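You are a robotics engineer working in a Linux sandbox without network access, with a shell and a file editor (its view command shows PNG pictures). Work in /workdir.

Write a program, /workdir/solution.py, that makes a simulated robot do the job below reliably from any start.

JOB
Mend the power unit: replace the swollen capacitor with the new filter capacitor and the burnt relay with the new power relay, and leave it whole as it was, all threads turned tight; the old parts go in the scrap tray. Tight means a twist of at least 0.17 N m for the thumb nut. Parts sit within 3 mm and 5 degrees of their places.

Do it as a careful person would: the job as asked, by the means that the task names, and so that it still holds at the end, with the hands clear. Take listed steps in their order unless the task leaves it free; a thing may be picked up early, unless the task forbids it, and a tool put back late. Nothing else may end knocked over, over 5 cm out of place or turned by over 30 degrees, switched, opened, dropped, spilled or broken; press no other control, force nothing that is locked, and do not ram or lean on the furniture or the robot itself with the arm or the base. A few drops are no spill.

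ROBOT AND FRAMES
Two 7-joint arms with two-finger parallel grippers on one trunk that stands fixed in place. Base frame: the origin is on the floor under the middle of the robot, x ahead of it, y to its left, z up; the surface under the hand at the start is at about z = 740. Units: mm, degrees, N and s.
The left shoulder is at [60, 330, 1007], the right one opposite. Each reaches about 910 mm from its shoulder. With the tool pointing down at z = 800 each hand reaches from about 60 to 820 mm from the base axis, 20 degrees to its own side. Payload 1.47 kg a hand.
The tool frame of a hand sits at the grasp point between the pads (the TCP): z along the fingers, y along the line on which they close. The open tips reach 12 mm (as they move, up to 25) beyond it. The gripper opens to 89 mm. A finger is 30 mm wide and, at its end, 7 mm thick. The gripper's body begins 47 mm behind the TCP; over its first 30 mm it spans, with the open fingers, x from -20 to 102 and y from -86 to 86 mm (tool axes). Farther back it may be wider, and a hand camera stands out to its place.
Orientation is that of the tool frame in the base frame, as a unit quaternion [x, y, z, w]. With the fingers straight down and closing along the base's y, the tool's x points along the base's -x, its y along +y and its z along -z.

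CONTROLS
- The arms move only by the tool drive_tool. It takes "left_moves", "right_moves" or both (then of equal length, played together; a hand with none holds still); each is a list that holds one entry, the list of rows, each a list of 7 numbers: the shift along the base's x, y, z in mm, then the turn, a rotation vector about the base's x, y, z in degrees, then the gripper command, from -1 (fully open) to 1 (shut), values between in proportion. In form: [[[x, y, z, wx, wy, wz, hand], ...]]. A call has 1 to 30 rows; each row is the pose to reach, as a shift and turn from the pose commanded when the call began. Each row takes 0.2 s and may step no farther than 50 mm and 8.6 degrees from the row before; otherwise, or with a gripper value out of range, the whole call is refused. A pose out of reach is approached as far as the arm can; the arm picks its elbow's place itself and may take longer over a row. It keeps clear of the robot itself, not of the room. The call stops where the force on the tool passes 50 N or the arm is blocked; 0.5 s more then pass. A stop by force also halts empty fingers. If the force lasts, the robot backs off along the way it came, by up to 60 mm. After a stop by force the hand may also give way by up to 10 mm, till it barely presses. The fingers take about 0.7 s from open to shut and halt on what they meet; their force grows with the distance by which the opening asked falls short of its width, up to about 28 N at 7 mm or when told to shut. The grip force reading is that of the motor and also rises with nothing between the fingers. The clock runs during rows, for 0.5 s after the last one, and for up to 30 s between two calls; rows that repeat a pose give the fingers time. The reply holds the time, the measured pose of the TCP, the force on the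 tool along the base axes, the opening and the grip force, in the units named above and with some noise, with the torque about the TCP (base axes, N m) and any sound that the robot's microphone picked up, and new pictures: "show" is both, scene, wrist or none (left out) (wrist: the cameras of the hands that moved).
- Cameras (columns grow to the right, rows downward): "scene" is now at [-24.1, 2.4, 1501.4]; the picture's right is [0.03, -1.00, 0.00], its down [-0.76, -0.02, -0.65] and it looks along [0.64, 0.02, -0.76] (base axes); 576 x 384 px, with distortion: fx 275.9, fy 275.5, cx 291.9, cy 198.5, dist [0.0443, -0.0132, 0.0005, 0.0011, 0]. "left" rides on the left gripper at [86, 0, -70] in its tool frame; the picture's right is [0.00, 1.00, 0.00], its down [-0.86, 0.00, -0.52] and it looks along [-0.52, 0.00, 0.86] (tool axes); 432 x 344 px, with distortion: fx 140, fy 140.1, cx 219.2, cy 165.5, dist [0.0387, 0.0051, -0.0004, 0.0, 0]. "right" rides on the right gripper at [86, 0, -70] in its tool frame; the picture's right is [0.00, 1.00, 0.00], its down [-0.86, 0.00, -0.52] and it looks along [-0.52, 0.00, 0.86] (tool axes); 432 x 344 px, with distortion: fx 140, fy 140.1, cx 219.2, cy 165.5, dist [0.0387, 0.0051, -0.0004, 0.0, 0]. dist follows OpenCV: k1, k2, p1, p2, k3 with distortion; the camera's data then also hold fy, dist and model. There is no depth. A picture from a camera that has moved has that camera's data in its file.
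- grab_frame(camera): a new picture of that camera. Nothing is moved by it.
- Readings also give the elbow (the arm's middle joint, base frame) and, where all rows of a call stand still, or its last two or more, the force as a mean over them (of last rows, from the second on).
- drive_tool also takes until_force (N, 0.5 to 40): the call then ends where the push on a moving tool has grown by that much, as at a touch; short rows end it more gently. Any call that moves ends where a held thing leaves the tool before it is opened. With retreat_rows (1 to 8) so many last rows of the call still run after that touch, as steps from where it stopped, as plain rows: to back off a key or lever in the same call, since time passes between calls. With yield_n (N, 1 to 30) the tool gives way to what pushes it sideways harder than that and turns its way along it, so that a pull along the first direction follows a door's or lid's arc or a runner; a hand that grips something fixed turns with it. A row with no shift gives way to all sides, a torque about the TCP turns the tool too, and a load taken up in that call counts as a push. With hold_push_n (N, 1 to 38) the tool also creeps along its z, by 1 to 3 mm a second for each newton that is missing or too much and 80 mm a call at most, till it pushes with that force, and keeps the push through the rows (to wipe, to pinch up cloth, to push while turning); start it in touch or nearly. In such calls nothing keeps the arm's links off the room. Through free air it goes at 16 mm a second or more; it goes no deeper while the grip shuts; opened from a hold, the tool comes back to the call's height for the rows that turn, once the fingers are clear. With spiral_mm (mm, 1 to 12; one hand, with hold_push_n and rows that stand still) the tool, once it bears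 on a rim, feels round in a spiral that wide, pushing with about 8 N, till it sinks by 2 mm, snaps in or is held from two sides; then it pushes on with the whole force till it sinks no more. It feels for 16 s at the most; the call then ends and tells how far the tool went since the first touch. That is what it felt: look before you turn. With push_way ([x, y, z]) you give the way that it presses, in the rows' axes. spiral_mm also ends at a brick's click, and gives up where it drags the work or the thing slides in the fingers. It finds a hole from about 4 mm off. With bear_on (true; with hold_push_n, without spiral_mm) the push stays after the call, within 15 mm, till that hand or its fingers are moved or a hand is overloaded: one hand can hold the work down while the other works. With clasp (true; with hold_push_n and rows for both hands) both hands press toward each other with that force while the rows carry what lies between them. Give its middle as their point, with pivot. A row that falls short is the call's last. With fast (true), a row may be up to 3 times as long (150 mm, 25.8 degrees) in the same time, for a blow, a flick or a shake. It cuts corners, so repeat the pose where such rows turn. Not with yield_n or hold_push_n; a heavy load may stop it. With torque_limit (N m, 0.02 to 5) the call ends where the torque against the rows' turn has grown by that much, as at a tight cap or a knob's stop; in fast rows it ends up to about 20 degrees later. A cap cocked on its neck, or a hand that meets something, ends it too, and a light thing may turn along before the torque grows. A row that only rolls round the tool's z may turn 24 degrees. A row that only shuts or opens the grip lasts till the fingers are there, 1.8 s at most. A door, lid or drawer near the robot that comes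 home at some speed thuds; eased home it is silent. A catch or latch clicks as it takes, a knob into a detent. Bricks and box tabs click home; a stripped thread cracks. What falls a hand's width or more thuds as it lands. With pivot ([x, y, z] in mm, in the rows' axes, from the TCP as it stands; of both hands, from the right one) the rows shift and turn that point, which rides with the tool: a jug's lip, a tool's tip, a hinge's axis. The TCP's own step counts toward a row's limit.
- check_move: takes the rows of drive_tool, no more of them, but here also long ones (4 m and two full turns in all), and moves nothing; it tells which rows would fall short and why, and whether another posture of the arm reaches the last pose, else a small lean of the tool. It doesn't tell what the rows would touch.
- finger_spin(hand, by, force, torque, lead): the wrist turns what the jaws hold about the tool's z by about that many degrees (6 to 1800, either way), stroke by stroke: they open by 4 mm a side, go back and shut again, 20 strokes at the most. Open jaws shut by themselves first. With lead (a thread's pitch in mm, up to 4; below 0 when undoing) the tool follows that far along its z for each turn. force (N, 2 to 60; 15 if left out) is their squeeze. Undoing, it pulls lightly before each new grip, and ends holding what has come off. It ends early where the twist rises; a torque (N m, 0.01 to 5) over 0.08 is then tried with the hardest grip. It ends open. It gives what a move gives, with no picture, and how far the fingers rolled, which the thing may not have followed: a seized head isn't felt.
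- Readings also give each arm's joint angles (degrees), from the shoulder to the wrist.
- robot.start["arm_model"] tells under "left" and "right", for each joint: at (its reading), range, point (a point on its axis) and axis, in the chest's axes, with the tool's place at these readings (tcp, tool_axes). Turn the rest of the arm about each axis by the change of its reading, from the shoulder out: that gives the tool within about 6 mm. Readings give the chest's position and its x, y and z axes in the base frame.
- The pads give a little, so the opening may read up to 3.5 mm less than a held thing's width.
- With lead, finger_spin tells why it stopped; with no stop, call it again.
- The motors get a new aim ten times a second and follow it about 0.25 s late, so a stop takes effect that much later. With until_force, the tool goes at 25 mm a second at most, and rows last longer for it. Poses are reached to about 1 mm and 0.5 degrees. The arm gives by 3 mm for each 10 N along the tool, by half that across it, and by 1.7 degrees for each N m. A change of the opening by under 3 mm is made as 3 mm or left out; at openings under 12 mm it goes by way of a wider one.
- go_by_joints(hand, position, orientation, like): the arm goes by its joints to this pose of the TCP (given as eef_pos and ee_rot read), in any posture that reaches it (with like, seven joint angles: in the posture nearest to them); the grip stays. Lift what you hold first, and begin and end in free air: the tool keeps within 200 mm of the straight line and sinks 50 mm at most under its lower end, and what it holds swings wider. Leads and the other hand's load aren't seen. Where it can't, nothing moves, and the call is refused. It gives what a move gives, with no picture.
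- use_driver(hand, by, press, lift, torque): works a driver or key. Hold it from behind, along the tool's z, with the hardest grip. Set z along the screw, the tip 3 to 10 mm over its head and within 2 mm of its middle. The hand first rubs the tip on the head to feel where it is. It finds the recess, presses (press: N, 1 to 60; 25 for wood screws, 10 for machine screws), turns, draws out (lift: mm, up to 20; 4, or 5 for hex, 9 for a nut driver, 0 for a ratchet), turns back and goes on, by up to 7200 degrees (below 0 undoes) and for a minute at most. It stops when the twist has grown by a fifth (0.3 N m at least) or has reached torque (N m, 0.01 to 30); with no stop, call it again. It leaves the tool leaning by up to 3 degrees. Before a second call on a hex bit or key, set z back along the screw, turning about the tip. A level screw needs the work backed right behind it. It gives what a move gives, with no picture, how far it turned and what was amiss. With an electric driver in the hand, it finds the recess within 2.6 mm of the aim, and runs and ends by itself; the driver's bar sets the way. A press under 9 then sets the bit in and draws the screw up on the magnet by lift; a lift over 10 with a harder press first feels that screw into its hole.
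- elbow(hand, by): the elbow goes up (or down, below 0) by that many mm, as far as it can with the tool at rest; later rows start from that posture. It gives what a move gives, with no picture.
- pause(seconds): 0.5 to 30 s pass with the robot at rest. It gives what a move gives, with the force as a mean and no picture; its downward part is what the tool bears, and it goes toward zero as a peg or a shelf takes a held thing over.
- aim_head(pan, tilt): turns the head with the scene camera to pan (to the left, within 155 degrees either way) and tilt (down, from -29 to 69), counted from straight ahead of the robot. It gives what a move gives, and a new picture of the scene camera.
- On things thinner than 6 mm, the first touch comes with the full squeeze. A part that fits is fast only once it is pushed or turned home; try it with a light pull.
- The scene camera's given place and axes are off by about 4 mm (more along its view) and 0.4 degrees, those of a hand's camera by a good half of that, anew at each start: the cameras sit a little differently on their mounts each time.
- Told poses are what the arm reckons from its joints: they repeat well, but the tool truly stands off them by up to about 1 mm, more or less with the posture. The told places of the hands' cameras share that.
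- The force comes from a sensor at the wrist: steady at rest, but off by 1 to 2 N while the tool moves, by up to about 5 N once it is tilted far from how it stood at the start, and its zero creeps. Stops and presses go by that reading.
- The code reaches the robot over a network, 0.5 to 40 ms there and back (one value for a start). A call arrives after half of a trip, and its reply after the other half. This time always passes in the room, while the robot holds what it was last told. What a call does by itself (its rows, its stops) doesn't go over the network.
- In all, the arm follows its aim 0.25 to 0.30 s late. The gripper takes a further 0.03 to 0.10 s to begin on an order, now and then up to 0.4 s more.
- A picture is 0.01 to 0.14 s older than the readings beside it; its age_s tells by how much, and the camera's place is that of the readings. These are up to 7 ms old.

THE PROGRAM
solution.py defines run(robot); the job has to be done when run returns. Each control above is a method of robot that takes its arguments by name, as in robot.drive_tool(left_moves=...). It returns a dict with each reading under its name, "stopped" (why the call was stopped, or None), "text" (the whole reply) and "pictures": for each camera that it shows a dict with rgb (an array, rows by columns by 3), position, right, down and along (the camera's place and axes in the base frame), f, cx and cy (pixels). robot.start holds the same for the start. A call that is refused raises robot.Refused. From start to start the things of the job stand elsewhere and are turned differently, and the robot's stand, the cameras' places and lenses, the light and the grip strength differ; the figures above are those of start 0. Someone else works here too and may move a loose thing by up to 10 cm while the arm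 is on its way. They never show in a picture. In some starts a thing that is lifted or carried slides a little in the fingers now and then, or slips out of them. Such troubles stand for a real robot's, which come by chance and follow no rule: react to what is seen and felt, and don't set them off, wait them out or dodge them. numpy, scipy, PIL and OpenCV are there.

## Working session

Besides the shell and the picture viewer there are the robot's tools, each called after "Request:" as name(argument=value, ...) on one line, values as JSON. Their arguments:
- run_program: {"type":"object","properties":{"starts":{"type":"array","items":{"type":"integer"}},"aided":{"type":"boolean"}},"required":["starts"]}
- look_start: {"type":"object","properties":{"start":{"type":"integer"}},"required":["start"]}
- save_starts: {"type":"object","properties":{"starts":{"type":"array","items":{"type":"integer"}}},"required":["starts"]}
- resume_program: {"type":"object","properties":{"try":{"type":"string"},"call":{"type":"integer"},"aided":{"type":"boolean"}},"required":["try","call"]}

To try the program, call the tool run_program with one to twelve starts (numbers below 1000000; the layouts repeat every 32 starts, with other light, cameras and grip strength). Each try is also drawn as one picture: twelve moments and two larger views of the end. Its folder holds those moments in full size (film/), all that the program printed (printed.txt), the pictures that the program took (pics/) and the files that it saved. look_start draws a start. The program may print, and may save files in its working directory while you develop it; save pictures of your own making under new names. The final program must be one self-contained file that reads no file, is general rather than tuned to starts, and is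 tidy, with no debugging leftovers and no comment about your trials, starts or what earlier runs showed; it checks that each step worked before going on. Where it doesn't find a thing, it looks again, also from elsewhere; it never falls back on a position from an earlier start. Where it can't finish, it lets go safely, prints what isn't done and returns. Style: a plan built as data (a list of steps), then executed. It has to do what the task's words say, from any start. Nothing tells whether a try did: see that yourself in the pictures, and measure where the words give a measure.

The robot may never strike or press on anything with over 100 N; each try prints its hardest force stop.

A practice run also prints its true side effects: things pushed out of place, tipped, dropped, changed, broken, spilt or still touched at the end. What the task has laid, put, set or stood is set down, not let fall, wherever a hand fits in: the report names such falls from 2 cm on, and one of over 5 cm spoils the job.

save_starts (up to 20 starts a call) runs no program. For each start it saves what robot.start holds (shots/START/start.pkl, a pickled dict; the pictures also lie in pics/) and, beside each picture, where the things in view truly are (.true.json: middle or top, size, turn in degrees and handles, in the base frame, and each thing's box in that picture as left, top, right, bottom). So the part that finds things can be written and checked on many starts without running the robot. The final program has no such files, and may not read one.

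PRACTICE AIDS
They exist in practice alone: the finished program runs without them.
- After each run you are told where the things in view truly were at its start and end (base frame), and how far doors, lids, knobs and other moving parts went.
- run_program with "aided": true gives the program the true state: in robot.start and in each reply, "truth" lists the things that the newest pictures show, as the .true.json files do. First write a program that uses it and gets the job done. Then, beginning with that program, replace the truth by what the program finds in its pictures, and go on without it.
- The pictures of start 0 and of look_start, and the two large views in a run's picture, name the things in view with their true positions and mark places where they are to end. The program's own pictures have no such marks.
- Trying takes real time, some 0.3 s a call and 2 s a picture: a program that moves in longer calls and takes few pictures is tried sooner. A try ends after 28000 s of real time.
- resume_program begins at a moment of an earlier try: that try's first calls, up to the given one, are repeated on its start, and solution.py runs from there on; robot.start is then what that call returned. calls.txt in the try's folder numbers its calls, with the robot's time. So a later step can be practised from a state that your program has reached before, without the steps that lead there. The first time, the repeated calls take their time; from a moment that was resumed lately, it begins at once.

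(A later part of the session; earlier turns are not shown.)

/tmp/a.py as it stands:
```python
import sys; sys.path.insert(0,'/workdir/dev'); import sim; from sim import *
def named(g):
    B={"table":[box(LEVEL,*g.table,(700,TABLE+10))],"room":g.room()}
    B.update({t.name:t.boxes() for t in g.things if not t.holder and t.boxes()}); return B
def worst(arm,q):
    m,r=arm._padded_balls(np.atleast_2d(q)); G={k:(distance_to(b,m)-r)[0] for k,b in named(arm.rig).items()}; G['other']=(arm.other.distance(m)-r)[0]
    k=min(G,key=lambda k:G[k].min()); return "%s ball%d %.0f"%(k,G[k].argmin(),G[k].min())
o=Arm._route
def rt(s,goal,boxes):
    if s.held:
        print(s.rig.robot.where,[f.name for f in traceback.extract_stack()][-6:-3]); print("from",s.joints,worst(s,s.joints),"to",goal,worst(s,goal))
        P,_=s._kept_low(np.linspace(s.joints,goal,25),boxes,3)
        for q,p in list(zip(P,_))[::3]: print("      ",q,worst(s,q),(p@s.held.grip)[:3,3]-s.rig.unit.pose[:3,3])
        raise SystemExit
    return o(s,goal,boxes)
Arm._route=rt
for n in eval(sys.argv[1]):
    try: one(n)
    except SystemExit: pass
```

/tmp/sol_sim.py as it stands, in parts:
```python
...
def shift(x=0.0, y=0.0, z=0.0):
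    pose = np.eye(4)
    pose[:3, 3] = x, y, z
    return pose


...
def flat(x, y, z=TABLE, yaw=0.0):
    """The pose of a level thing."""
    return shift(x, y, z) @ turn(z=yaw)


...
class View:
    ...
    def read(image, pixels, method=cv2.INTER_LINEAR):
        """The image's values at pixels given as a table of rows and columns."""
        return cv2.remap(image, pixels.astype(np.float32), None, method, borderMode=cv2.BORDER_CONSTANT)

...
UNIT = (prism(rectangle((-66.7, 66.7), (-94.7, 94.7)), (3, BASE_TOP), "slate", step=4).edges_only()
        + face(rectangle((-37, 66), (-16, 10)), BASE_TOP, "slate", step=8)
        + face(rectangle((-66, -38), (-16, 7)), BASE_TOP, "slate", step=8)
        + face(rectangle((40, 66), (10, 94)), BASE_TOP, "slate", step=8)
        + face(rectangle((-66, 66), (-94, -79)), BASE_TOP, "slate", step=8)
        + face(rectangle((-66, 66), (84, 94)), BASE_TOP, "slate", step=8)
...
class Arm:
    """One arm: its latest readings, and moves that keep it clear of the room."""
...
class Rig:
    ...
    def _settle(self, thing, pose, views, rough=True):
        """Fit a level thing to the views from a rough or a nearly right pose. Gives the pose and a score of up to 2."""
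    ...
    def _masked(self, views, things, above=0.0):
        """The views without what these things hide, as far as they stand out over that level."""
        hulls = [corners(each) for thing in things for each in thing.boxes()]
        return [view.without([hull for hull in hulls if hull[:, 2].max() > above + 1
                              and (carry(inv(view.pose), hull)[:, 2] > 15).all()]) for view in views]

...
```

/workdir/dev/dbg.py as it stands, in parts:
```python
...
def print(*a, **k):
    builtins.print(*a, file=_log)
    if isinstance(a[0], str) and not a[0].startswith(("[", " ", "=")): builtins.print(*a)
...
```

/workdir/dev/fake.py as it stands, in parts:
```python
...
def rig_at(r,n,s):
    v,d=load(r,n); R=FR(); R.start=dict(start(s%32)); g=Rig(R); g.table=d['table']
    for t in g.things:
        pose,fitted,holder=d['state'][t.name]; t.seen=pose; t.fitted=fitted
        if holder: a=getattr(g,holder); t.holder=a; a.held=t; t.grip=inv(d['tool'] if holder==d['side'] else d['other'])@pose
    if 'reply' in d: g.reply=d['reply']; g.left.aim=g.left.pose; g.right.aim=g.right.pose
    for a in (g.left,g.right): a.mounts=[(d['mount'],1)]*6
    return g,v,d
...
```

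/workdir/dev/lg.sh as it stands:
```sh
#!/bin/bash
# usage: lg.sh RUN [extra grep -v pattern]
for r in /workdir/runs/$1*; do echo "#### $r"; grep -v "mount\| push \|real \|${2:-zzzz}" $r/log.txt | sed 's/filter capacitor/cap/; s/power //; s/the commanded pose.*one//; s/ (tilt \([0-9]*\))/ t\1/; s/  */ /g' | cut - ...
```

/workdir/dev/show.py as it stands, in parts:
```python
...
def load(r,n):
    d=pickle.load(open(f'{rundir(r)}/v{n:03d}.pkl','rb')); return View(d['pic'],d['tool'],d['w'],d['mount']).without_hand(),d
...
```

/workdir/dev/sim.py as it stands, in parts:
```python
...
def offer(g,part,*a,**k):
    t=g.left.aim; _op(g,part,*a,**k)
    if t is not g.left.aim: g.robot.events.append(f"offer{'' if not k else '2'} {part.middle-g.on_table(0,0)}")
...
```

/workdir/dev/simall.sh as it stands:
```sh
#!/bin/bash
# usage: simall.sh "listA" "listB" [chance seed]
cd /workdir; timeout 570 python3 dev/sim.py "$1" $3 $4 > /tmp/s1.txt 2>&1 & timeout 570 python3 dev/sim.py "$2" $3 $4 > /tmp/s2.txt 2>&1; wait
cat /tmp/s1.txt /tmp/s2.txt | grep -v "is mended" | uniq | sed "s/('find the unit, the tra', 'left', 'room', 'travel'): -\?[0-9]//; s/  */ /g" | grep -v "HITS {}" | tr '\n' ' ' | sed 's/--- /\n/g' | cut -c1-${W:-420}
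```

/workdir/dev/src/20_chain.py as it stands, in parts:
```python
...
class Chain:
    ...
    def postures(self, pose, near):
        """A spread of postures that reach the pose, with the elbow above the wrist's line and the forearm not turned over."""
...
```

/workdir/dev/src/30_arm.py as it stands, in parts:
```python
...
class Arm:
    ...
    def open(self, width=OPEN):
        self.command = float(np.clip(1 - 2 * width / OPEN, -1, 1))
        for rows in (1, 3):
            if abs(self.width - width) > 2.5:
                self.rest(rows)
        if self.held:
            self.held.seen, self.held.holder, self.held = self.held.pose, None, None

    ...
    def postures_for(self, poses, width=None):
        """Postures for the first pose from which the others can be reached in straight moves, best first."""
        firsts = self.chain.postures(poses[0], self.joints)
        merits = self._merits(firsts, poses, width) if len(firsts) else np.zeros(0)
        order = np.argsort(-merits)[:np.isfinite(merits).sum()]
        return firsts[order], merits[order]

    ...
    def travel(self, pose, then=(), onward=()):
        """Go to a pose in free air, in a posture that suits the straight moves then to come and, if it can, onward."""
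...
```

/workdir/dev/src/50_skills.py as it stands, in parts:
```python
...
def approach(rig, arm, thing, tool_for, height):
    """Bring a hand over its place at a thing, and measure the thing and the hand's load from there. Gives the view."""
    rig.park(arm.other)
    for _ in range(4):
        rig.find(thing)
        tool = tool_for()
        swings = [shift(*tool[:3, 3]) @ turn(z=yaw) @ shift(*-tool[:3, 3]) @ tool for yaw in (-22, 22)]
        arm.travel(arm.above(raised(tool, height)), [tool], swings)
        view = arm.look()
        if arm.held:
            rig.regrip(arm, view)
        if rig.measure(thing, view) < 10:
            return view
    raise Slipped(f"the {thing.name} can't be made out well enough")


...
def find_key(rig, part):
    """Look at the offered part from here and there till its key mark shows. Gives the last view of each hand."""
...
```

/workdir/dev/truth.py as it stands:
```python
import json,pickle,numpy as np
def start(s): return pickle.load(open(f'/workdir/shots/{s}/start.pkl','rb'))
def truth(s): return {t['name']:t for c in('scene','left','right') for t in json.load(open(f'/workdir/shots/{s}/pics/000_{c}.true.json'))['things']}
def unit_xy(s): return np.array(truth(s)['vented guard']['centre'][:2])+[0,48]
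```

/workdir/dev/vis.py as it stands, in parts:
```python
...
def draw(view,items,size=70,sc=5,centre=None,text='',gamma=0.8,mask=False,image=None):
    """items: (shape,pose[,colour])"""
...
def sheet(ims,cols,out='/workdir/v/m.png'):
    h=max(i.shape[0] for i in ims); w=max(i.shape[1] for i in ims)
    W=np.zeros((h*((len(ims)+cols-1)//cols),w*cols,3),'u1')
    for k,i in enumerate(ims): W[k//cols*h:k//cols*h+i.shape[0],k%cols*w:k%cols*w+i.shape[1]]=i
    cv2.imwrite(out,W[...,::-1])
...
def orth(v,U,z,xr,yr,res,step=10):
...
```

```bash
cd /workdir; cat > /tmp/b.py <<'E'
exec(open('/tmp/a.py').read().split("o=Arm._route")[0])
o=Arm.travel
def tv(s,pose,then=(),onward=()):
    if s.side=="right" and len(onward)==2:
        for P in ([pose,*then],[pose,*then,*onward]):
            goals,m=s.postures_for(P); print(len(goals),s.rig.robot.where)
            for q,x in list(zip(goals,m))[:30:6]: print("  ",q,round(x),worst(s,q))
        f=s.chain.postures(pose,s.joints)
        for q in f[np.argsort(np.abs(f[:,2]))][:6]: print("     ",q,worst(s,q))
        raise SystemExit
    o(s,pose,then,onward)
Arm.travel=tv
for n in eval(sys.argv[1]):
    try: one(n)
    except SystemExit: pass
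E
python3 /tmp/b.py "[21,9]" | cut -c1-200
```

```text
--- start 21 seed 0
46 pull the swollen capac
   [ 43.  48.  -1.  69. -22.  47.  55.] 115 power unit ball14 41
   [ 58.  51. -25.  69.   3.  45.  43.] 111 power unit ball14 41
   [ 22.  54.  36.  66. -55.  57.  68.] 102 power unit ball14 41
   [ 17.  58.  47.  65. -65.  62.  71.] 98 power unit ball14 41
   [ 14.  60.  53.  65. -71.  65.  72.] 95 power unit ball14 41
0 pull the swollen capac
      [ 43.  48.  -1.  69. -22.  47.  55.] power unit ball14 41
      [ 42.  48.   1.  68. -24.  47.  56.] power unit ball14 41
      [ 44.  48.  -2.  69. -21.  46.  55.] power unit ball14 41
      [ 39.  48.   4.  68. -27.  48.  58.] power unit ball14 41
      [ 39.  48.   5.  68. -28.  48.  58.] power unit ball14 41
      [ 36.  48.   9.  68. -32.  49.  60.] power unit ball14 41
--- start 9 seed 0
43 pull the swollen capac
   [ 36.  50.   0.  66. -21.  46.  48.] 115 power unit ball14 41
   [ 32.  50.   7.  66. -28.  47.  52.] 113 power unit ball14 41
   [ 19.  54.  30.  64. -49.  54.  60.] 104 power unit ball14 41
   [ 12.  59.  46.  63. -63.  60.  64.] 98 power unit ball14 41
   [ 70.  70. -67.  63.  55.  56.  16.] 94 power unit ball14 41
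0 pull the swollen capac
      [ 36.  50.   0.  66. -21.  46.  48.] power unit ball14 41
      [ 37.  50.  -1.  66. -19.  45.  48.] power unit ball14 41
      [ 37.  50.  -1.  66. -19.  45.  48.] power unit ball14 41
      [ 35.  50.   2.  66. -22.  46.  49.] power unit ball14 41
      [ 34.  50.   4.  66. -25.  46.  50.] power unit ball14 41
      [ 33.  50.   6.  66. -27.  47.  51.] power unit ball14 41
```

```bash
cd /workdir; sed -i 's/for yaw in (-22, 22)\]/for yaw in (-15, 15)]/' dev/src/50_skills.py
dev/build.sh dev/dbg.py; awk 'length>120{print FILENAME": "FNR}' dev/src/*.py
```

```text
dev/src/20_chain.py: 67
dev/src/30_arm.py: 308
```

Request:
run_program(starts=[4], aided=true)

```text
start 4: the program ran to its end; ended at 843 s after 378 calls; force stops 0; side effects: none; picture: runs/030_start4/film.png
truly, at the start (base frame, mm): vented guard middle [665.0, 32.0, 795.0], turned -90.0 degrees; filter capacitor middle [571.0, 207.0, 755.0], turned 178.0 degrees; power relay middle [523.0, 306.0, 753.0], turned -55.0 degrees; thumb nut middle [665.0, 32.0, 829.0], turned -90.0 degrees; burnt relay middle [634.0, 32.0, 788.0], turned -90.0 degrees; psu scrap top [700.0, -184.0, 744.0], turned -29.0 degrees; scrap tray middle [700.0, -184.0, 751.0], turned -29.0 degrees; power unit middle [665.0, 80.0, 785.0], turned -90.0 degrees
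truly, at the end (base frame, mm): vented guard middle [661.0, 30.0, 795.0], turned -92.0 degrees; power relay middle [630.0, 31.0, 788.0], turned -92.0 degrees; thumb nut middle [661.0, 30.0, 829.0], turned -120.0 degrees; swollen capacitor middle [537.0, 101.0, 755.0], turned -90.0 degrees; burnt relay middle [495.0, 221.0, 759.0], turned 0.0 degrees; psu scrap top [700.0, -184.0, 744.0], turned -29.0 degrees; microfibre cloth middle [623.0, -512.0, 853.0], its own corners [[530.0, -414.0, 853.0], [524.0, -600.0, 853.0], [710.0, -607.0, 853.0], [716.0, -421.0, 853.0]], 100% lying open; power unit middle [662.0, 78.0, 785.0], turned -92.0 degrees; spares holder middle [709.0, 288.0, 747.0], turned -110.0 degrees; scrap tray middle [700.0, -184.0, 751.0], turned -29.0 degrees
put the swollen capacitor in the scrap tray: there is no free spot in the scrap tray
put the swollen capacitor in the scrap tray: there is no free spot in the scrap tray
put the swollen capacitor in the scrap tray: there is no free spot in the scrap tray
put the swollen capacitor in the scrap tray: there is no free spot in the scrap tray
put the swollen capacitor in the scrap tray: there is no free spot in the scrap tray
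put the swollen capacitor in the scrap tray: there is no free spot in the scrap tray
Can't put the swollen capacitor in the scrap tray: 6 attempts went wrong.
put the burnt relay in the scrap tray: there is no free spot in the scrap tray
put the burnt relay in the scrap tray: there is no free spot in the scrap tray
put the burnt relay in the scrap tray: there is no free spot in the scrap tray
put the burnt relay in the scrap tray: there is no free spot in the scrap tray
put the burnt relay in the scrap tray: there is no free spot in the scrap tray
put the burnt relay in the scrap tray: there is no free spot in the scrap tray
Can't put the burnt relay in the scrap tray: 6 attempts went wrong.
Not done: put the swollen capacitor in the scrap tray; put the burnt relay in the scrap tray
```

```bash
cd /workdir; dev/lg.sh 030 | head -150
```

```text
#### /workdir/runs/030_start4
== find the unit, the tray and the new parts [0 0s]
[9 13s] v2 spot unit at [663.8 81.2 784.8] yaw -90.3 tilt 0 ERR [-1.2 1.2 -0.2] yaw -0.3 t0 [0.98, 0.44] 0.4s
[9 13s] v2 spot scrap tray at [ 700. -181.8 751.5] yaw 151.3 tilt 0 ERR [-0. 2.2 0.5] yaw -179.7 t0 [1.44, 1.44, 0.89] 0.3s
[9 13s] v2 spot poster at [844.2 39.7 751.4] yaw -78.7 tilt 0 [1.43, 0.94, 0.9] 1.1s
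[9 13s] v2 spot cap at [569.9 207.9 754.8] yaw 178.1 tilt 90 ERR [-1.1 0.9 -0.2] yaw 0.1 t90 [1.35, 1.01, 0.79] 1.7s
[9 13s] v2 spot relay at [513.2 310. 759. ] yaw -228.5 tilt 0 ERR [-9.8 4. 6. ] yaw -173.5 t90 [1.37, 1.37, 1.37] 1.0s
== take the thumb nut off [9 13s]
[16 28s] v3 spot unit at [664.2 79.3 785.2] yaw -90.0 tilt 0 ERR [-0.8 -0.7 0.2] yaw 0.0 t0 [1.31, 1.31, 1.3] 0.4s
[21 34s] shut left 22.3 grip 27.8 [-0. 0.1 -0.2]
[22 100s] finger_spin {'fingers rolled': -1030.0, 'strokes': 6} None z 852.5 w 34.6
[23 172s] finger_spin {'fingers rolled': -910.0, 'strokes': 6} None z 853.8 w 33.8
[24 202s] finger_spin {'fingers rolled': -360.0, 'strokes': 3} it has come off its thread and is still held z 858.6 w 22.3
 carried in 2 calls: least x over edge 85, top 34
 feel set_down short 13.9
== take the guard off [32 219s]
[37 226s] v4 spot unit at [664.3 79.6 785.2] yaw -89.9 tilt 0 ERR [-0.7 -0.4 0.2] yaw 0.1 t0 [1.09, 1.09, 1.09] 0.3s
[42 233s] shut left 56.2 grip 27.9 [-0.2 0.1 0.5]
 feel set_down short 16.5
== pull the swollen capacitor [49 250s]
[60 268s] v5 spot unit at [663.8 79.2 785.1] yaw -89.8 tilt 0 ERR [-1.2 -0.8 0.1] yaw 0.2 t0 [1.61, 1.6, 1.6] 0.4s
[65 274s] shut right 29.9 grip 28.5 [1.4 0.9 1.6]
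[67 277s] drive_tool {'heard': 'pop'} None z 838.2 w 29.9
== put the swollen capacitor in the scrap tray [67 277s]
[70 283s] v6 held swollen capacitor moved [-1. -0. 2.1] [ 0. 1.3 -0. ] ERR [-1.9 0.4 1.5] yaw 0.5 t0
[70 283s] v6 spot scrap tray at [ 698.8 -183.6 752.2] yaw 151.5 tilt 0 ERR [-1.2 0.4 1.2] yaw -179.5 t0 [1.52, 1.39, 1.39] 0.3s
put the swollen capacitor in the scrap tray: there is no free spot in the scrap tray
put the swollen capacitor in the scrap tray: there is no free spot in the scrap tray
put the swollen capacitor in the scrap tray: there is no free spot in the scrap tray
put the swollen capacitor in the scrap tray: there is no free spot in the scrap tray
put the swollen capacitor in the scrap tray: there is no free spot in the scrap tray
put the swollen capacitor in the scrap tray: there is no free spot in the scrap tray
Can't put the swollen capacitor in the scrap tray: 6 attempts went wrong.
 carried in 2 calls: least x over edge 69, top 57
 feel set_down short 14.0
== plug in the cap [96 321s]
[101 331s] v7 spot cap at [570. 206.5 754.6] yaw 177.8 tilt 90 ERR [-1. -0.5 -0.4] yaw -0.2 t90 [1.38, 1.38, 1.38] 1.2s
 traced at [570.1 206.4 754.8] yaw 177.9 tilt 91 ERR [-0.9 -0.6 -0.2] yaw -0.1 t90
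[105 335s] v8 spot cap at [472.9 232.1 755.1] yaw 161.3 tilt 90 ERR [-0.1 -0.9 0.1] yaw -90.7 t90 [1.45, 1.07, 1.01] 1.1s
 traced at [473.3 232.2 756.2] yaw 161.5 tilt 90 ERR [ 0.3 -0.8 1.2] yaw -90.5 t90
[111 346s] v9 spot cap at [471.8 233.3 756. ] yaw 161.5 tilt 90 ERR [-1.2 0.3 1. ] yaw -90.5 t90 [1.41, 1.4, 1.36] 1.2s
 traced at [472.5 232.9 754.6] yaw 161.5 tilt 89 ERR [-0.5 -0.1 -0.4] yaw -90.5 t90
[115 353s] shut left 29.5 grip 27.9 [-0.1 -0. 0.1]
[118 355s] v10 held cap moved [-0.6 -0. 0.1] [-0. 2.3 -0. ] ERR [-0.2 -0.1 0.7] yaw -89.4 t90
 pick left ('use', array([ -0.2, 1.3, -18.5]))
[122 364s] v11 held cap moved [-0.3 0. 0.2] [ 0. -0.1 0. ] ERR [-0.2 0.5 0.8] yaw -91.8 t54
 key False 0.0
[125 368s] v12 held cap moved [ 0.2 0.3 -0.1] [ 0. -0.1 0. ] ERR [-0.2 0.5 0.8] yaw -91.9 t54
 key False 0.0
[130 373s] v13 held cap moved [ 0.5 0.2 -0.3] [0. 0.1 0. ] ERR [0.2 0.4 0.5] yaw -91.9 t54
 key False 0.0
[135 381s] v14 held cap moved [-0.2 0.3 -0.1] [-0. -0.6 0. ] ERR [-0.5 0.5 0.9] yaw -91.9 t54
 key False 0.0
[138 384s] v15 held cap moved [ 0.3 0.3 -0.5] [ 0. -0.8 0.1] ERR [-0.1 0.5 0.5] yaw -91.9 t54
 key True 166.6
[141 388s] v16 held cap moved [ 0.6 0.1 -0.8] [-0. -0.7 0.1] ERR [0.3 0.3 0.2] yaw -91.9 t54
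[145 392s] shut right 29.9 grip 28.0 [ 0.7 0.6 -0. ]
 carried in 8 calls: least x over edge 121, top 106
[164 413s] v17 held cap moved [ 0.3 -0. 0.1] [0. 0.4 0. ] ERR [-0.3 -0.4 -0.1] yaw -0.8 t0
[164 413s] v17 spot unit at [659.1 78.2 785.2] yaw -91.2 tilt 0 ERR [-3.9 -0.8 0.2] yaw -0.2 t0 [1.29, 1.28, 1.27] 0.2s
 sockets [0. 0. 0.]
 [167 418s] touch [ 0. 0. 10.] xyh [0.5 0.2 8.1] rot [ 0. -0.3 9.9] F [0.1 0.2 0.7] T [-30. 10. -10.] ([690.0, 30.0, 799.0], -81.0, 0)
 [168 422s] sweep -20 -> -7.9 xyh [1.8 0.5 8.1] rot [-0.1 -0.6 -7.9] F [0.9 0.3 0.9] T [-50. 50. -20.] ([692.0, 30.0, 799.0], -98.0, 5)
 [169 424s] sweep 20 -> 1.2 xyh [1.3 1.1 6.8] rot [ 0.1 -0.2 1.2] F [-0.2 0. 1.8] T [ 30. 10. -50.] ([691.0, 31.0, 798.0], -88.0, 4)
[183 440s] drive_tool {'heard': 'snap'} None z 821.7 w 29.9
 [184 442s] let go xyh [1.5 0.5 0.6] rot [ 0.7 -0.8 -1.8] F [ 1.3 1. -2.7] T [10. 0. 10.] ([691.0, 30.0, 792.0], -91.0, 5)
== pull the burnt relay [187 446s]
[191 449s] v18 spot unit at [662.5 78.3 785.3] yaw -91.2 tilt 0 ERR [-0.5 -0.7 0.3] yaw -0.2 t0 [1.71, 1.7, 1.7] 0.4s
[196 456s] shut right 25.9 grip 27.5 [-0. 0.4 -0.3]
[197 458s] drive_tool {'heard': 'pop'} None z 827.1 w 25.9
== put the burnt relay in the scrap tray [198 460s]
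put the burnt relay in the scrap tray: there is no free spot in the scrap tray
put the burnt relay in the scrap tray: there is no free spot in the scrap tray
put the burnt relay in the scrap tray: there is no free spot in the scrap tray
put the burnt relay in the scrap tray: there is no free spot in the scrap tray
put the burnt relay in the scrap tray: there is no free spot in the scrap tray
put the burnt relay in the scrap tray: there is no free spot in the scrap tray
Can't put the burnt relay in the scrap tray: 6 attempts went wrong.
 feel set_down short 16.9
== plug in the relay [227 496s]
[230 498s] v19 spot relay at [522. 305.8 753.7] yaw -54.6 tilt 90 ERR [-1. -0.2 0.7] yaw 0.4 t90 [1.5, 1.45, 1.4] 0.7s
 traced at [521.8 306.1 753.6] yaw -54.6 tilt 90 ERR [-1.2 0.1 0.6] yaw 0.4 t90
[239 510s] v20 spot relay at [523.2 304.9 753.6] yaw -55.3 tilt 90 ERR [ 0.2 -1.1 0.6] yaw -0.3 t90 [1.54, 1.54, 1.54] 0.7s
 traced at [522.8 305.7 752.1] yaw -55.1 tilt 91 ERR [-0.2 -0.3 -0.9] yaw -0.1 t90
[243 516s] shut left 25.9 grip 28.0 [-0.2 0. -0.1]
[246 518s] v21 held relay moved [-0.2 -0. -0.8] [-0. 0.2 0. ] ERR [0.1 0.6 0.4] yaw 104.0 t90
 pick left ('use', array([ -1.8, 1. , 124.9]))
 carried in 2 calls: least x over edge 120, top 75
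[251 529s] v22 held relay moved [ 0.6 -0. -0.2] [-0. 1.5 0. ] ERR [ 0.2 -0.3 0.1] yaw -1.7 t54
 key False 0.0
[257 539s] v23 held relay moved [-0.7 0.2 0.2] [-0.1 -0.9 0. ] ERR [-0.4 -0.2 0.3] yaw -0.7 t54
 key True 0.0
[258 540s] v23 held relay moved [-0.7 0.2 0.2] [-0.1 -0.9 0. ] ERR [-0.4 -0.2 0.3] yaw -0.7 t54
[262 544s] shut right 26.3 grip 27.8 [ 0.4 0.2 -0.6]
 carried in 8 calls: least x over edge 120, top 87
[280 564s] v24 held relay moved [-0.1 0. 0.3] [0. 1.2 0. ] ERR [0.4 0. 0.4] yaw -0.6 t1
[280 564s] v24 spot unit at [662.1 77.9 785.2] yaw -91.5 tilt 0 ERR [ 0.1 -0.1 0.2] yaw 0.5 t0 [1.73, 1.73, 1.7] 0.6s
 sockets [-0.1 0.2 -0. ]
 [283 570s] touch [0. 0. 3.] xyh [0.7 0.2 8.2] rot [-0.2 -0. 3.1] F [-1.6 0.4 2. ] T [-50. 150. -20.] ([630.0, 32.0, 797.0], -88.0, 2)
 [284 571s] sweep -6 -> -1.7 xyh [0.6 0.4 7. ] rot [-0. -0.3 -1.7] F [0.9 0.2 0.9] T [-10. -80. 60.] ([630.0, 32.0, 795.0], -93.0, 1)
 [285 573s] sweep 6 -> 0.3 xyh [0.6 0.4 6.9] rot [-0.2 -0.4 0.3] F [-0. 0.2 2.1] T [-20. -10. -50.] ([630.0, 32.0, 795.0], -91.0, 1)
[298 588s] drive_tool {'heard': 'snap'} None z 815.8 w 25.9
 [299 590s] let go xyh [ 0.5 -0.1 0.1] rot [ 0.5 -1.1 -0.4] F [ 1.1 0.7 -3.1] T [ 50. -20. -10.] ([630.0, 31.0, 788.0], -92.0, 1)
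== put the guard back [302 593s]
[314 612s] v25 spot guard at [ 539.7 -110.4 768.6] yaw -89.8 tilt 0 ERR [-1.3 -0.4 0.6] yaw 0.2 t0 [1.78, 1.77, 1.77] 1.5s
[318 616s] v26 spot guard at [ 540.2 -110.5 768.2] yaw -89.8 tilt 0 ERR [-0.8 -0.5 0.2] yaw 0.2 t0 [1.71, 1.69, 1.66] 1.6s
[322 624s] shut left 56.2 grip 27.8 [-0.7 0.4 0.1]
 pick left ('use', array([ 0. , -0.2, 0.2]))
 carried in 8 calls: least x over edge 120, top 137
[333 640s] v27 held guard moved [-0.2 -0. 0.7] [ 0. 0.2 -0. ] ERR [-0.1 -0.6 0.2] yaw 0.6 t0
[333 640s] v27 spot unit at [661.6 77.3 785.4] yaw -91.7 tilt 0 ERR [-0.4 -0.7 0.4] yaw 0.3 t0 [1.27, 1.27, 1.22] 0.3s
[337 643s] v28 held guard moved [ 0.1 -0. -0.1] [ 0. 0.1 -0. ] ERR [ 0.9 -0.2 0.3] yaw 0.6 t0
 [340 648s] touch [0. 5. 0.] xyh [0.7 4.6 9. ] rot [-0. 0.1 0.2] F [-0.2 0.2 1.6] T [ 0. 20. 0.] ([661.0, 34.0, 805.0], -92.0, 0)
 [342 651s] touch [0. 0. 0.] xyh [ 0.3 0.4 -0.3] rot [-0. 0.1 0.2] F [0.2 0. 1.1] T [-60. 60. 20.] ([661.0, 30.0, 795.0], -92.0, 0)
 [342 651s] let go xyh [ 0.3 0.4 -0.3] rot [-0. 0.1 0.2] F [0.2 0. 1.1] T [-60. 60. 20.] ([661.0, 30.0, 795.0], -92.0, 0)
== screw the thumb nut tight [345 654s]
[349 658s] v29 spot thumb nut at [524.5 -20.6 746.6] yaw -30.3 tilt 0 ERR [-1.5 -0.6 0.6] yaw 61.7 t0 [1.73, 1.73, 1.71] 0.3s
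[353 661s] v30 spot thumb nut at [524.5 -20.3 746.8] yaw -27.4 tilt 0 ERR [-1.5 -0.3 0.8] yaw 64.6 t0 [1.74, 1.73, 1.73] 0.3s
[357 667s] shut left 22.3 grip 27.9 [-0.7 0.2 -0.3]
 pick left ('use', array([-0.1, 0.1, 2.6]))
[361 675s] v31 held thumb nut moved [-0.5 0. 0.1] [ 0. 1.4 -0. ] ERR [ 0.2 -0.3 -0.9] yaw 4.4 t0
[361 675s] v31 spot unit at [661.6 78.1 785.6] yaw -91.6 tilt 0 ERR [-0.4 0.1 0.6] yaw 0.4 t0 [1.0, 1.0, 0.98] 0.3s
 [364 679s] touch [0. 5. 0.] xyh [0.4 4.6 7.1] rot [-0.2 0.1 -0. ] F [0. 0.1 0.6] T [10. 30. 0.] ([662.0, 36.0, 837.0], -96.0, 1)
 [366 682s] touch [0. 0. 0.] xyh [-0. -0.3 5.7] rot [-0.2 0.1 -0.1] F [ 0. -0.1 0.2] T [ 10. 20. -10.] ([661.0, 30.0, 835.0], -96.0, 0)
[367 751s] finger_spin {'fingers rolled': 1100.0, 'strokes': 7} None z 855.5 w 33.8
[368 828s] finger_spin {'fingers rolled': 1029.0, 'strokes': 8} the twist at the wrist rose to the torque asked for z 854.5 w 33.1
[370 830s] shut left 22.0 grip 28.0 [-0.5 -0.1 -0.3]
== take the hands clear [373 833s]
Not done: put the swollen capacitor in the scrap tray; put the burnt relay in the scrap tray
```

```bash
cd /workdir; cat dev/show.py; python3 dev/show.py 030 17 24
```

```text
# usage: show.py run n[:size] ...   draws saved views with the fits made in them
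from vis import *
SH={'power_u':UNIT,'scrap_t':TRAY,'poster':POSTER,'thumb_n':NUT,'guard':GUARD,'swollen':OLD_CAPACITOR,'burnt_r':OLD_RELAY,'filter_':CAPACITOR,'power_r':RELAY}
def rundir(r): return glob.glob(f'/workdir/runs/{r}*')[0]
def load(r,n):
    d=pickle.load(open(f'{rundir(r)}/v{n:03d}.pkl','rb')); return View(d['pic'],d['tool'],d['w'],d['mount']).without_hand(),d
if __name__=='__main__':
    ims=[]; r=None
    for a in sys.argv[1:]:
        if '_' in a: r=a; continue
        p=a.split(':'); n=int(p[0]); v,d=load(r,n)
        items=[(SH[f.split('/')[-1][5:-4]],pickle.load(open(f,'rb'))[1]) for f in sorted(glob.glob(f'{rundir(r)}/f{n:03d}_*'))]
        items=[i for i in items if i[1] is not None]; items.sort(key=lambda i:len(i[0].edges) if i[0] is not UNIT else 1e5)
        if len(p)>1:
            size=int(p[1]); c=(float(p[2]),float(p[3])) if len(p)>2 else None if items else (216,180)
            ims.append(draw(v,items,size,400/size,centre=c,text=f'{r} {n}'))
        else: ims.append(draw(v,items,(432,344),1.25,centre=(216,172),text=f'{r} {n}'))
    sheet(ims,3 if any(':' not in a and '_' not in a for a in sys.argv[1:]) else 4)Traceback (most recent call last):
  File "/workdir/dev/show.py", line 11, in <module>
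    p=a.split(':'); n=int(p[0]); v,d=load(r,n)
                                     ~~~~^^^^^
  File "/workdir/dev/show.py", line 6, in load
    d=pickle.load(open(f'{rundir(r)}/v{n:03d}.pkl','rb')); return View(d['pic'],d['tool'],d['w'],d['mount']).without_hand(),d
                          ~~~~~~^^^
  File "/workdir/dev/show.py", line 4, in rundir
    def rundir(r): return glob.glob(f'/workdir/runs/{r}*')[0]
                          ~~~~~~~~~~~~~~~~~~~~~~~~~~~~~~~~^^^
IndexError: list index out of range
```

View /workdir/v/m.png

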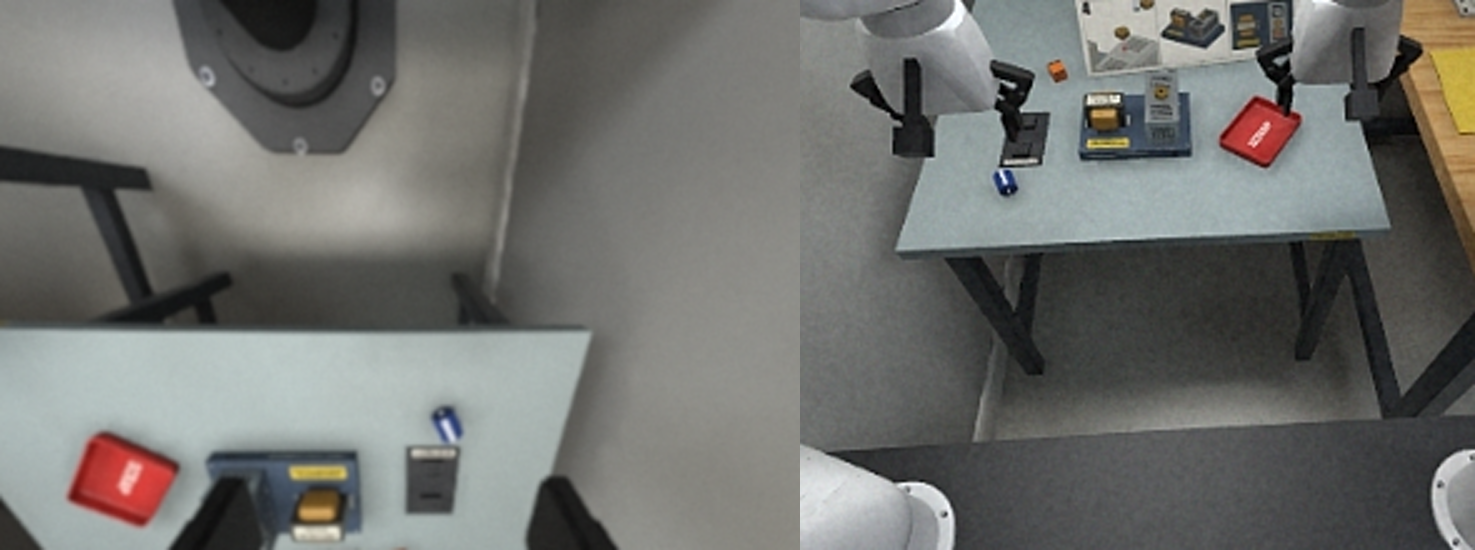

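```bash
cd /workdir; python3 dev/show.py 030_ 17 24 5
```

```text
(no output)
```

View /workdir/v/m.png

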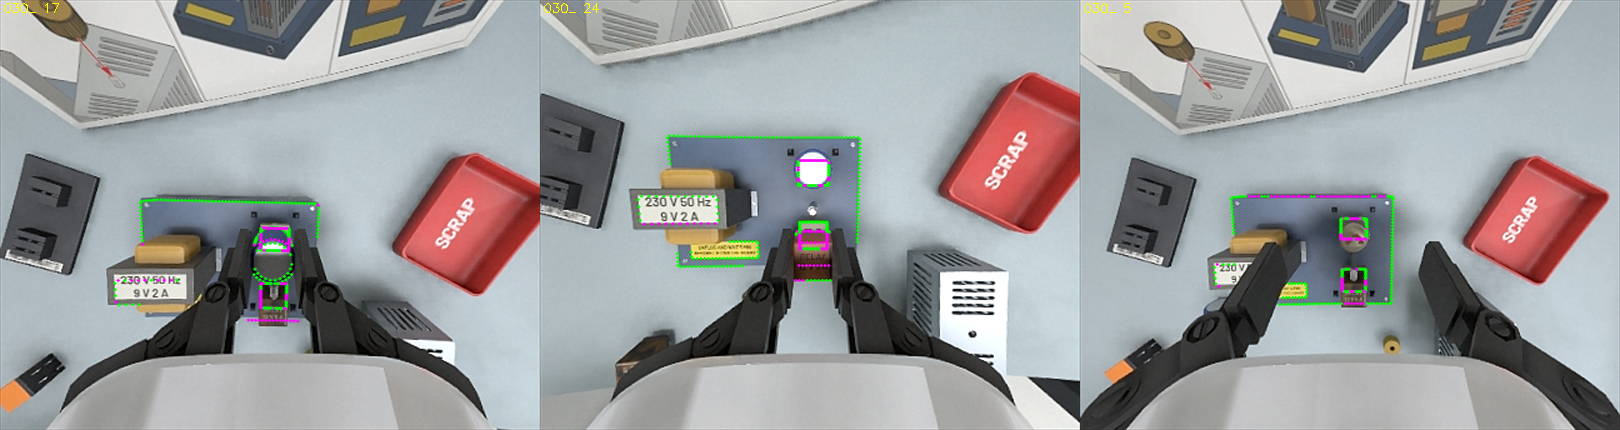

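```bash
cd /workdir; cat dev/vis.py | head -40; cat > /tmp/b.py <<'E'
import sys; sys.path.insert(0,'/workdir/dev')
from fake import *
g,v,d=rig_at('030_',17,4); t=d['truth']['power unit']; print(t)
P=flat(662.6,78.6,yaw=-1.3)
ims=[draw(v,[],(200,120),4,centre=(170,205),text='raw'),draw(v,[(UNIT,P)],(200,120),4,centre=(170,205),text='true')]
sheet(ims,2)
for x in (-4,-3,-2,-1,0,1,2):
    p,s=g._settle(g.unit,shift(x)@P,g._masked([v],[g.pieces['filter capacitor']]),False); print(x,p[:3,3].round(1),round(s,2))
E
python3 /tmp/b.py
```

```text
# dev helpers: load the program's source and draw fits
import sys,glob,pickle,numpy as np,cv2
sys.path.insert(0,'/workdir/dev')
from truth import *
for f in sorted(glob.glob('/workdir/dev/src/*.py')): exec(compile(open(f).read(),f,'exec'))
np.set_printoptions(precision=2,suppress=True,linewidth=200)
def tool_of(st,side):
    T=shift(*st[side+'_eef_pos']); T[:3,:3]=Rot.from_quat(st[side+'_ee_rot']).as_matrix(); return T
def start_view(s,side,mount=None):
    st=start(s); return View(st['pictures'][side],tool_of(st,side),st[side+'_width'],NOMINAL_MOUNT if mount is None else mount)
def draw(view,items,size=70,sc=5,centre=None,text='',gamma=0.8,mask=False,image=None):
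    """items: (shape,pose[,colour])"""
    c=view.pixels(carry(items[0][1],items[0][0].middle)) if centre is None else np.array(centre,float)
    w,h=(size,size) if np.isscalar(size) else size
    o=np.round(c-[w/2,h/2])
    M=np.array([[sc,0,-o[0]*sc+(sc-1)/2],[0,sc,-o[1]*sc+(sc-1)/2]])
    src=view.rgb if image is None else image
    if mask: src=src*(0.6+0.4*view.clear[...,None])+0.25*(1-view.clear[...,None])*[0,1,0]
    im=cv2.warpAffine((np.clip(src*0.8,0,1)**gamma*255).astype('u1'),M,(int(w*sc),int(h*sc)),flags=cv2.INTER_CUBIC)
    for it in items:
        shape,pose=it[:2]; col=it[2] if len(it)>2 else (0,255,0)
        pts,ac,off,tr=edge_offsets(shape,pose,view,1.5)
        if not len(pts): continue
        for p,a,d,t in zip(view.pixels(carry(pose,pts)),ac,off,tr):
            q=M@[*p,1]; cv2.circle(im,(int(q[0]*16),int(q[1]*16)),14,col if abs(d)<0.75 and t>0.4 else (255,0,255),-1,cv2.LINE_AA,4)
    cv2.putText(im,text,(3,12),0,0.42,(255,255,0)); return im
def sheet(ims,cols,out='/workdir/v/m.png'):
    h=max(i.shape[0] for i in ims); w=max(i.shape[1] for i in ims)
    W=np.zeros((h*((len(ims)+cols-1)//cols),w*cols,3),'u1')
    for k,i in enumerate(ims): W[k//cols*h:k//cols*h+i.shape[0],k%cols*w:k%cols*w+i.shape[1]]=i
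    cv2.imwrite(out,W[...,::-1])
M0={'left':NOMINAL_MOUNT@shift(-1.7,0.25,-0.45),'right':NOMINAL_MOUNT@shift(-0.63,-2.0,0.11)}
def told(p):
    T=shift(*p['position']); T[:3,:3]=np.array([p['right'],p['down'],p['along']]).T; return T
def old_view(name,side='right',w=89):
    d=pickle.load(open(f'/workdir/runs/{name}.pkl','rb'))
    tool=d['tool'] if 'tool' in d else shift(*({'right':(0.1,1.5,0.2),'left':(-.8,-.5,.2)}[side]))@told(d['pic'])@inv(NOMINAL_MOUNT)
    return View(d['pic'],tool,d.get('w',w),M0[side])
def orth(v,U,z,xr,yr,res,step=10):
    xs=np.arange(xr[1],xr[0],-res); ys=np.arange(yr[1],yr[0],-res)
{'name': 'power unit', 'centre': [663.0, 79.0, 785.0], 'size': [190.0, 134.0, 90.0], 'yaw': -91.0, 'tilt': 0, 'foot_top_z': [740.0, 830.0]}
-4 [659.1  78.3 740.2] 1.29
-3 [659.1  78.3 740.2] 1.29
-2 [659.1  78.3 740.2] 1.29
-1 [662.8  78.5 740. ] 1.35
0 [662.8  78.5 740. ] 1.35
1 [662.8  78.5 740. ] 1.35
2 [662.8  78.5 740. ] 1.35
```

View /workdir/v/m.png

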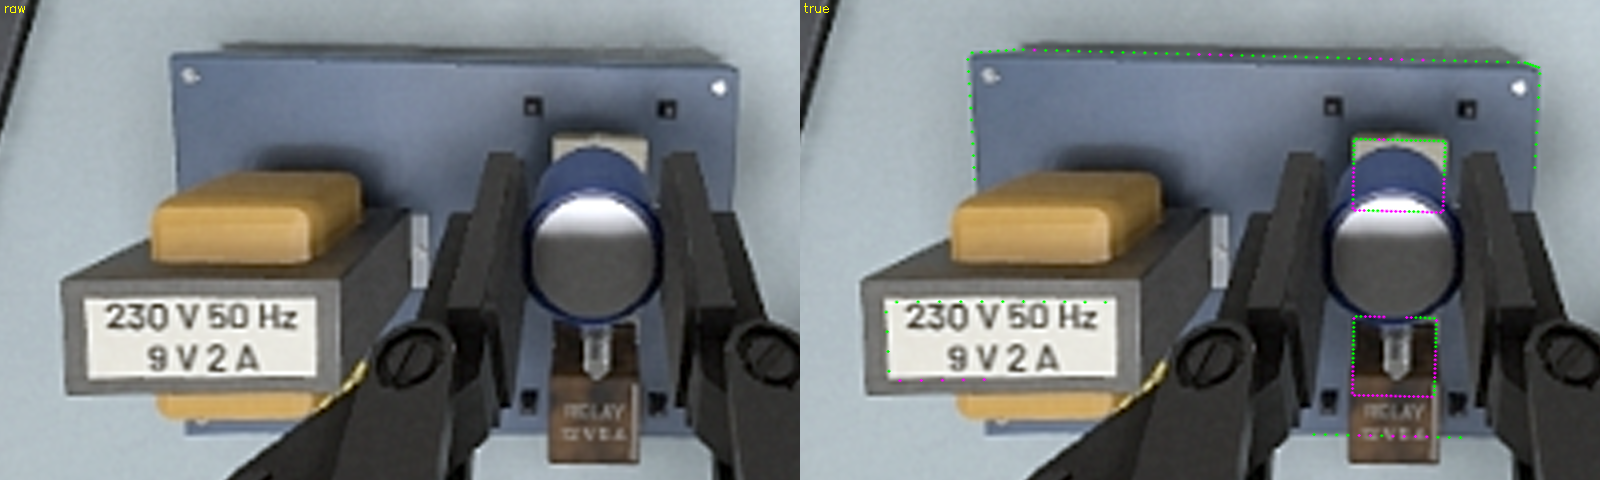

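```bash
cd /workdir; sed -n 40,60p dev/vis.py; cat dev/ub.py | head -30; cat > /tmp/b.py <<'E'
import sys; sys.path.insert(0,'/workdir/dev')
from fake import *
ims=[]
for n in (24,17,18):
    g,v,d=rig_at('030_',n,4); P=pickle.load(open(glob.glob(f'/workdir/runs/030_start4/f{n:03d}_power_u*')[0],'rb'))[1]
    if n==17: P=g._settle(g.unit,flat(662.6,78.6,yaw=-1.3),[v],False)[0]
    ims.append(orth(v,P,31,(-70,70),(-100,-10),0.2))
sheet(ims,3)
E
python3 /tmp/b.py
```

```text
    xs=np.arange(xr[1],xr[0],-res); ys=np.arange(yr[1],yr[0],-res)
    X=carry(U,np.stack(np.broadcast_arrays(xs[:,None],ys[None,:],z),-1))
    im=(np.clip(v.read(v.rgb,v.pixels(X),cv2.INTER_CUBIC)*0.8,0,1)**0.8*255).astype('u1')
    for x in np.arange(np.ceil(xr[0]/step)*step,xr[1],step):
        r=int(round((xr[1]-x)/res)); cv2.putText(im,f'{x:.0f}',(0,r+4),0,0.35,(255,0,0))
        for y in np.arange(np.ceil(yr[0]/step)*step,yr[1],step): cv2.circle(im,(int(round((yr[1]-y)/res)),r),1,(0,255,0),-1)
    for y in np.arange(np.ceil(yr[0]/step)*step,yr[1],2*step): cv2.putText(im,f'{y:.0f}',(int(round((yr[1]-y)/res))-8,10),0,0.35,(255,0,0))
    return im

def lying(x,y,z,az):
    return flat(x,y,z,az)@turn(y=-90)@turn(z=90)
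def true_part(T,name):
    t=T[name]; h=12 if 'cap' in name else 9
    return lying(*t['centre'],t['yaw'])@shift(z=-h)
import os
def mounts():
    if not os.path.exists('/workdir/dev/mounts.pkl'):
        pickle.dump({(s,c):find_mount(start(s)['pictures'][c],start(s)[c+'_width'])[0] for s in range(32) for c in('left','right')},open('/workdir/dev/mounts.pkl','wb'))
    return pickle.load(open('/workdir/dev/mounts.pkl','rb'))
from fake import *
for r in ('016_start1','018_start1','021_start1','022_start0','023_start0','024_start0','026_start2'):
    prev=None
    for f in sorted(glob.glob(rundir(r)+'/v[0-9][0-9][0-9].pkl')):
        n=int(f[-7:-4]); d=pickle.load(open(f,'rb'))
        held=[k for k,s in d['state'].items() if s[2]==d['side']]
        U=d['state']['power unit'][0]
        if not held or U is None or np.linalg.norm(d['tool'][:2,3]-carry(U,(0,-48,0))[:2])>60 or d['tool'][2,3]>897: continue
        g,v,d=rig_at(r,n,int(r.split('start')[1])); out=''
        for dx,dy,a in((0,0,0),(2,-2,1)):
            g.unit.seen=shift(dx,dy)@U@turn(z=a); sc=[]; s0=Rig._settle
            def s1(*a,**k):
                o=s0(g,*a,**k); sc.append(o[1]); return o
            g._settle=s1
            ok=g.spot(g.unit,[v],g.unit.middle); out+=' | %.2f'%max(sc)
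            if ok:
                out+=' %s %.1f'%((carry(g.unit.pose,(0,-48,37))-carry(U,(0,-48,37))).round(1),rotvec(g.unit.pose@inv(U))[2])
                if g.pieces[held[0]].pins: g.refine_by_sockets(v); out+=' %s'%(carry(g.unit.pose,(0,-48,37))-carry(U,(0,-48,37))).round(1)[:2]
        print(r,n,held[0][-5:],'z%.0f'%d['tool'][2,3],out)
```

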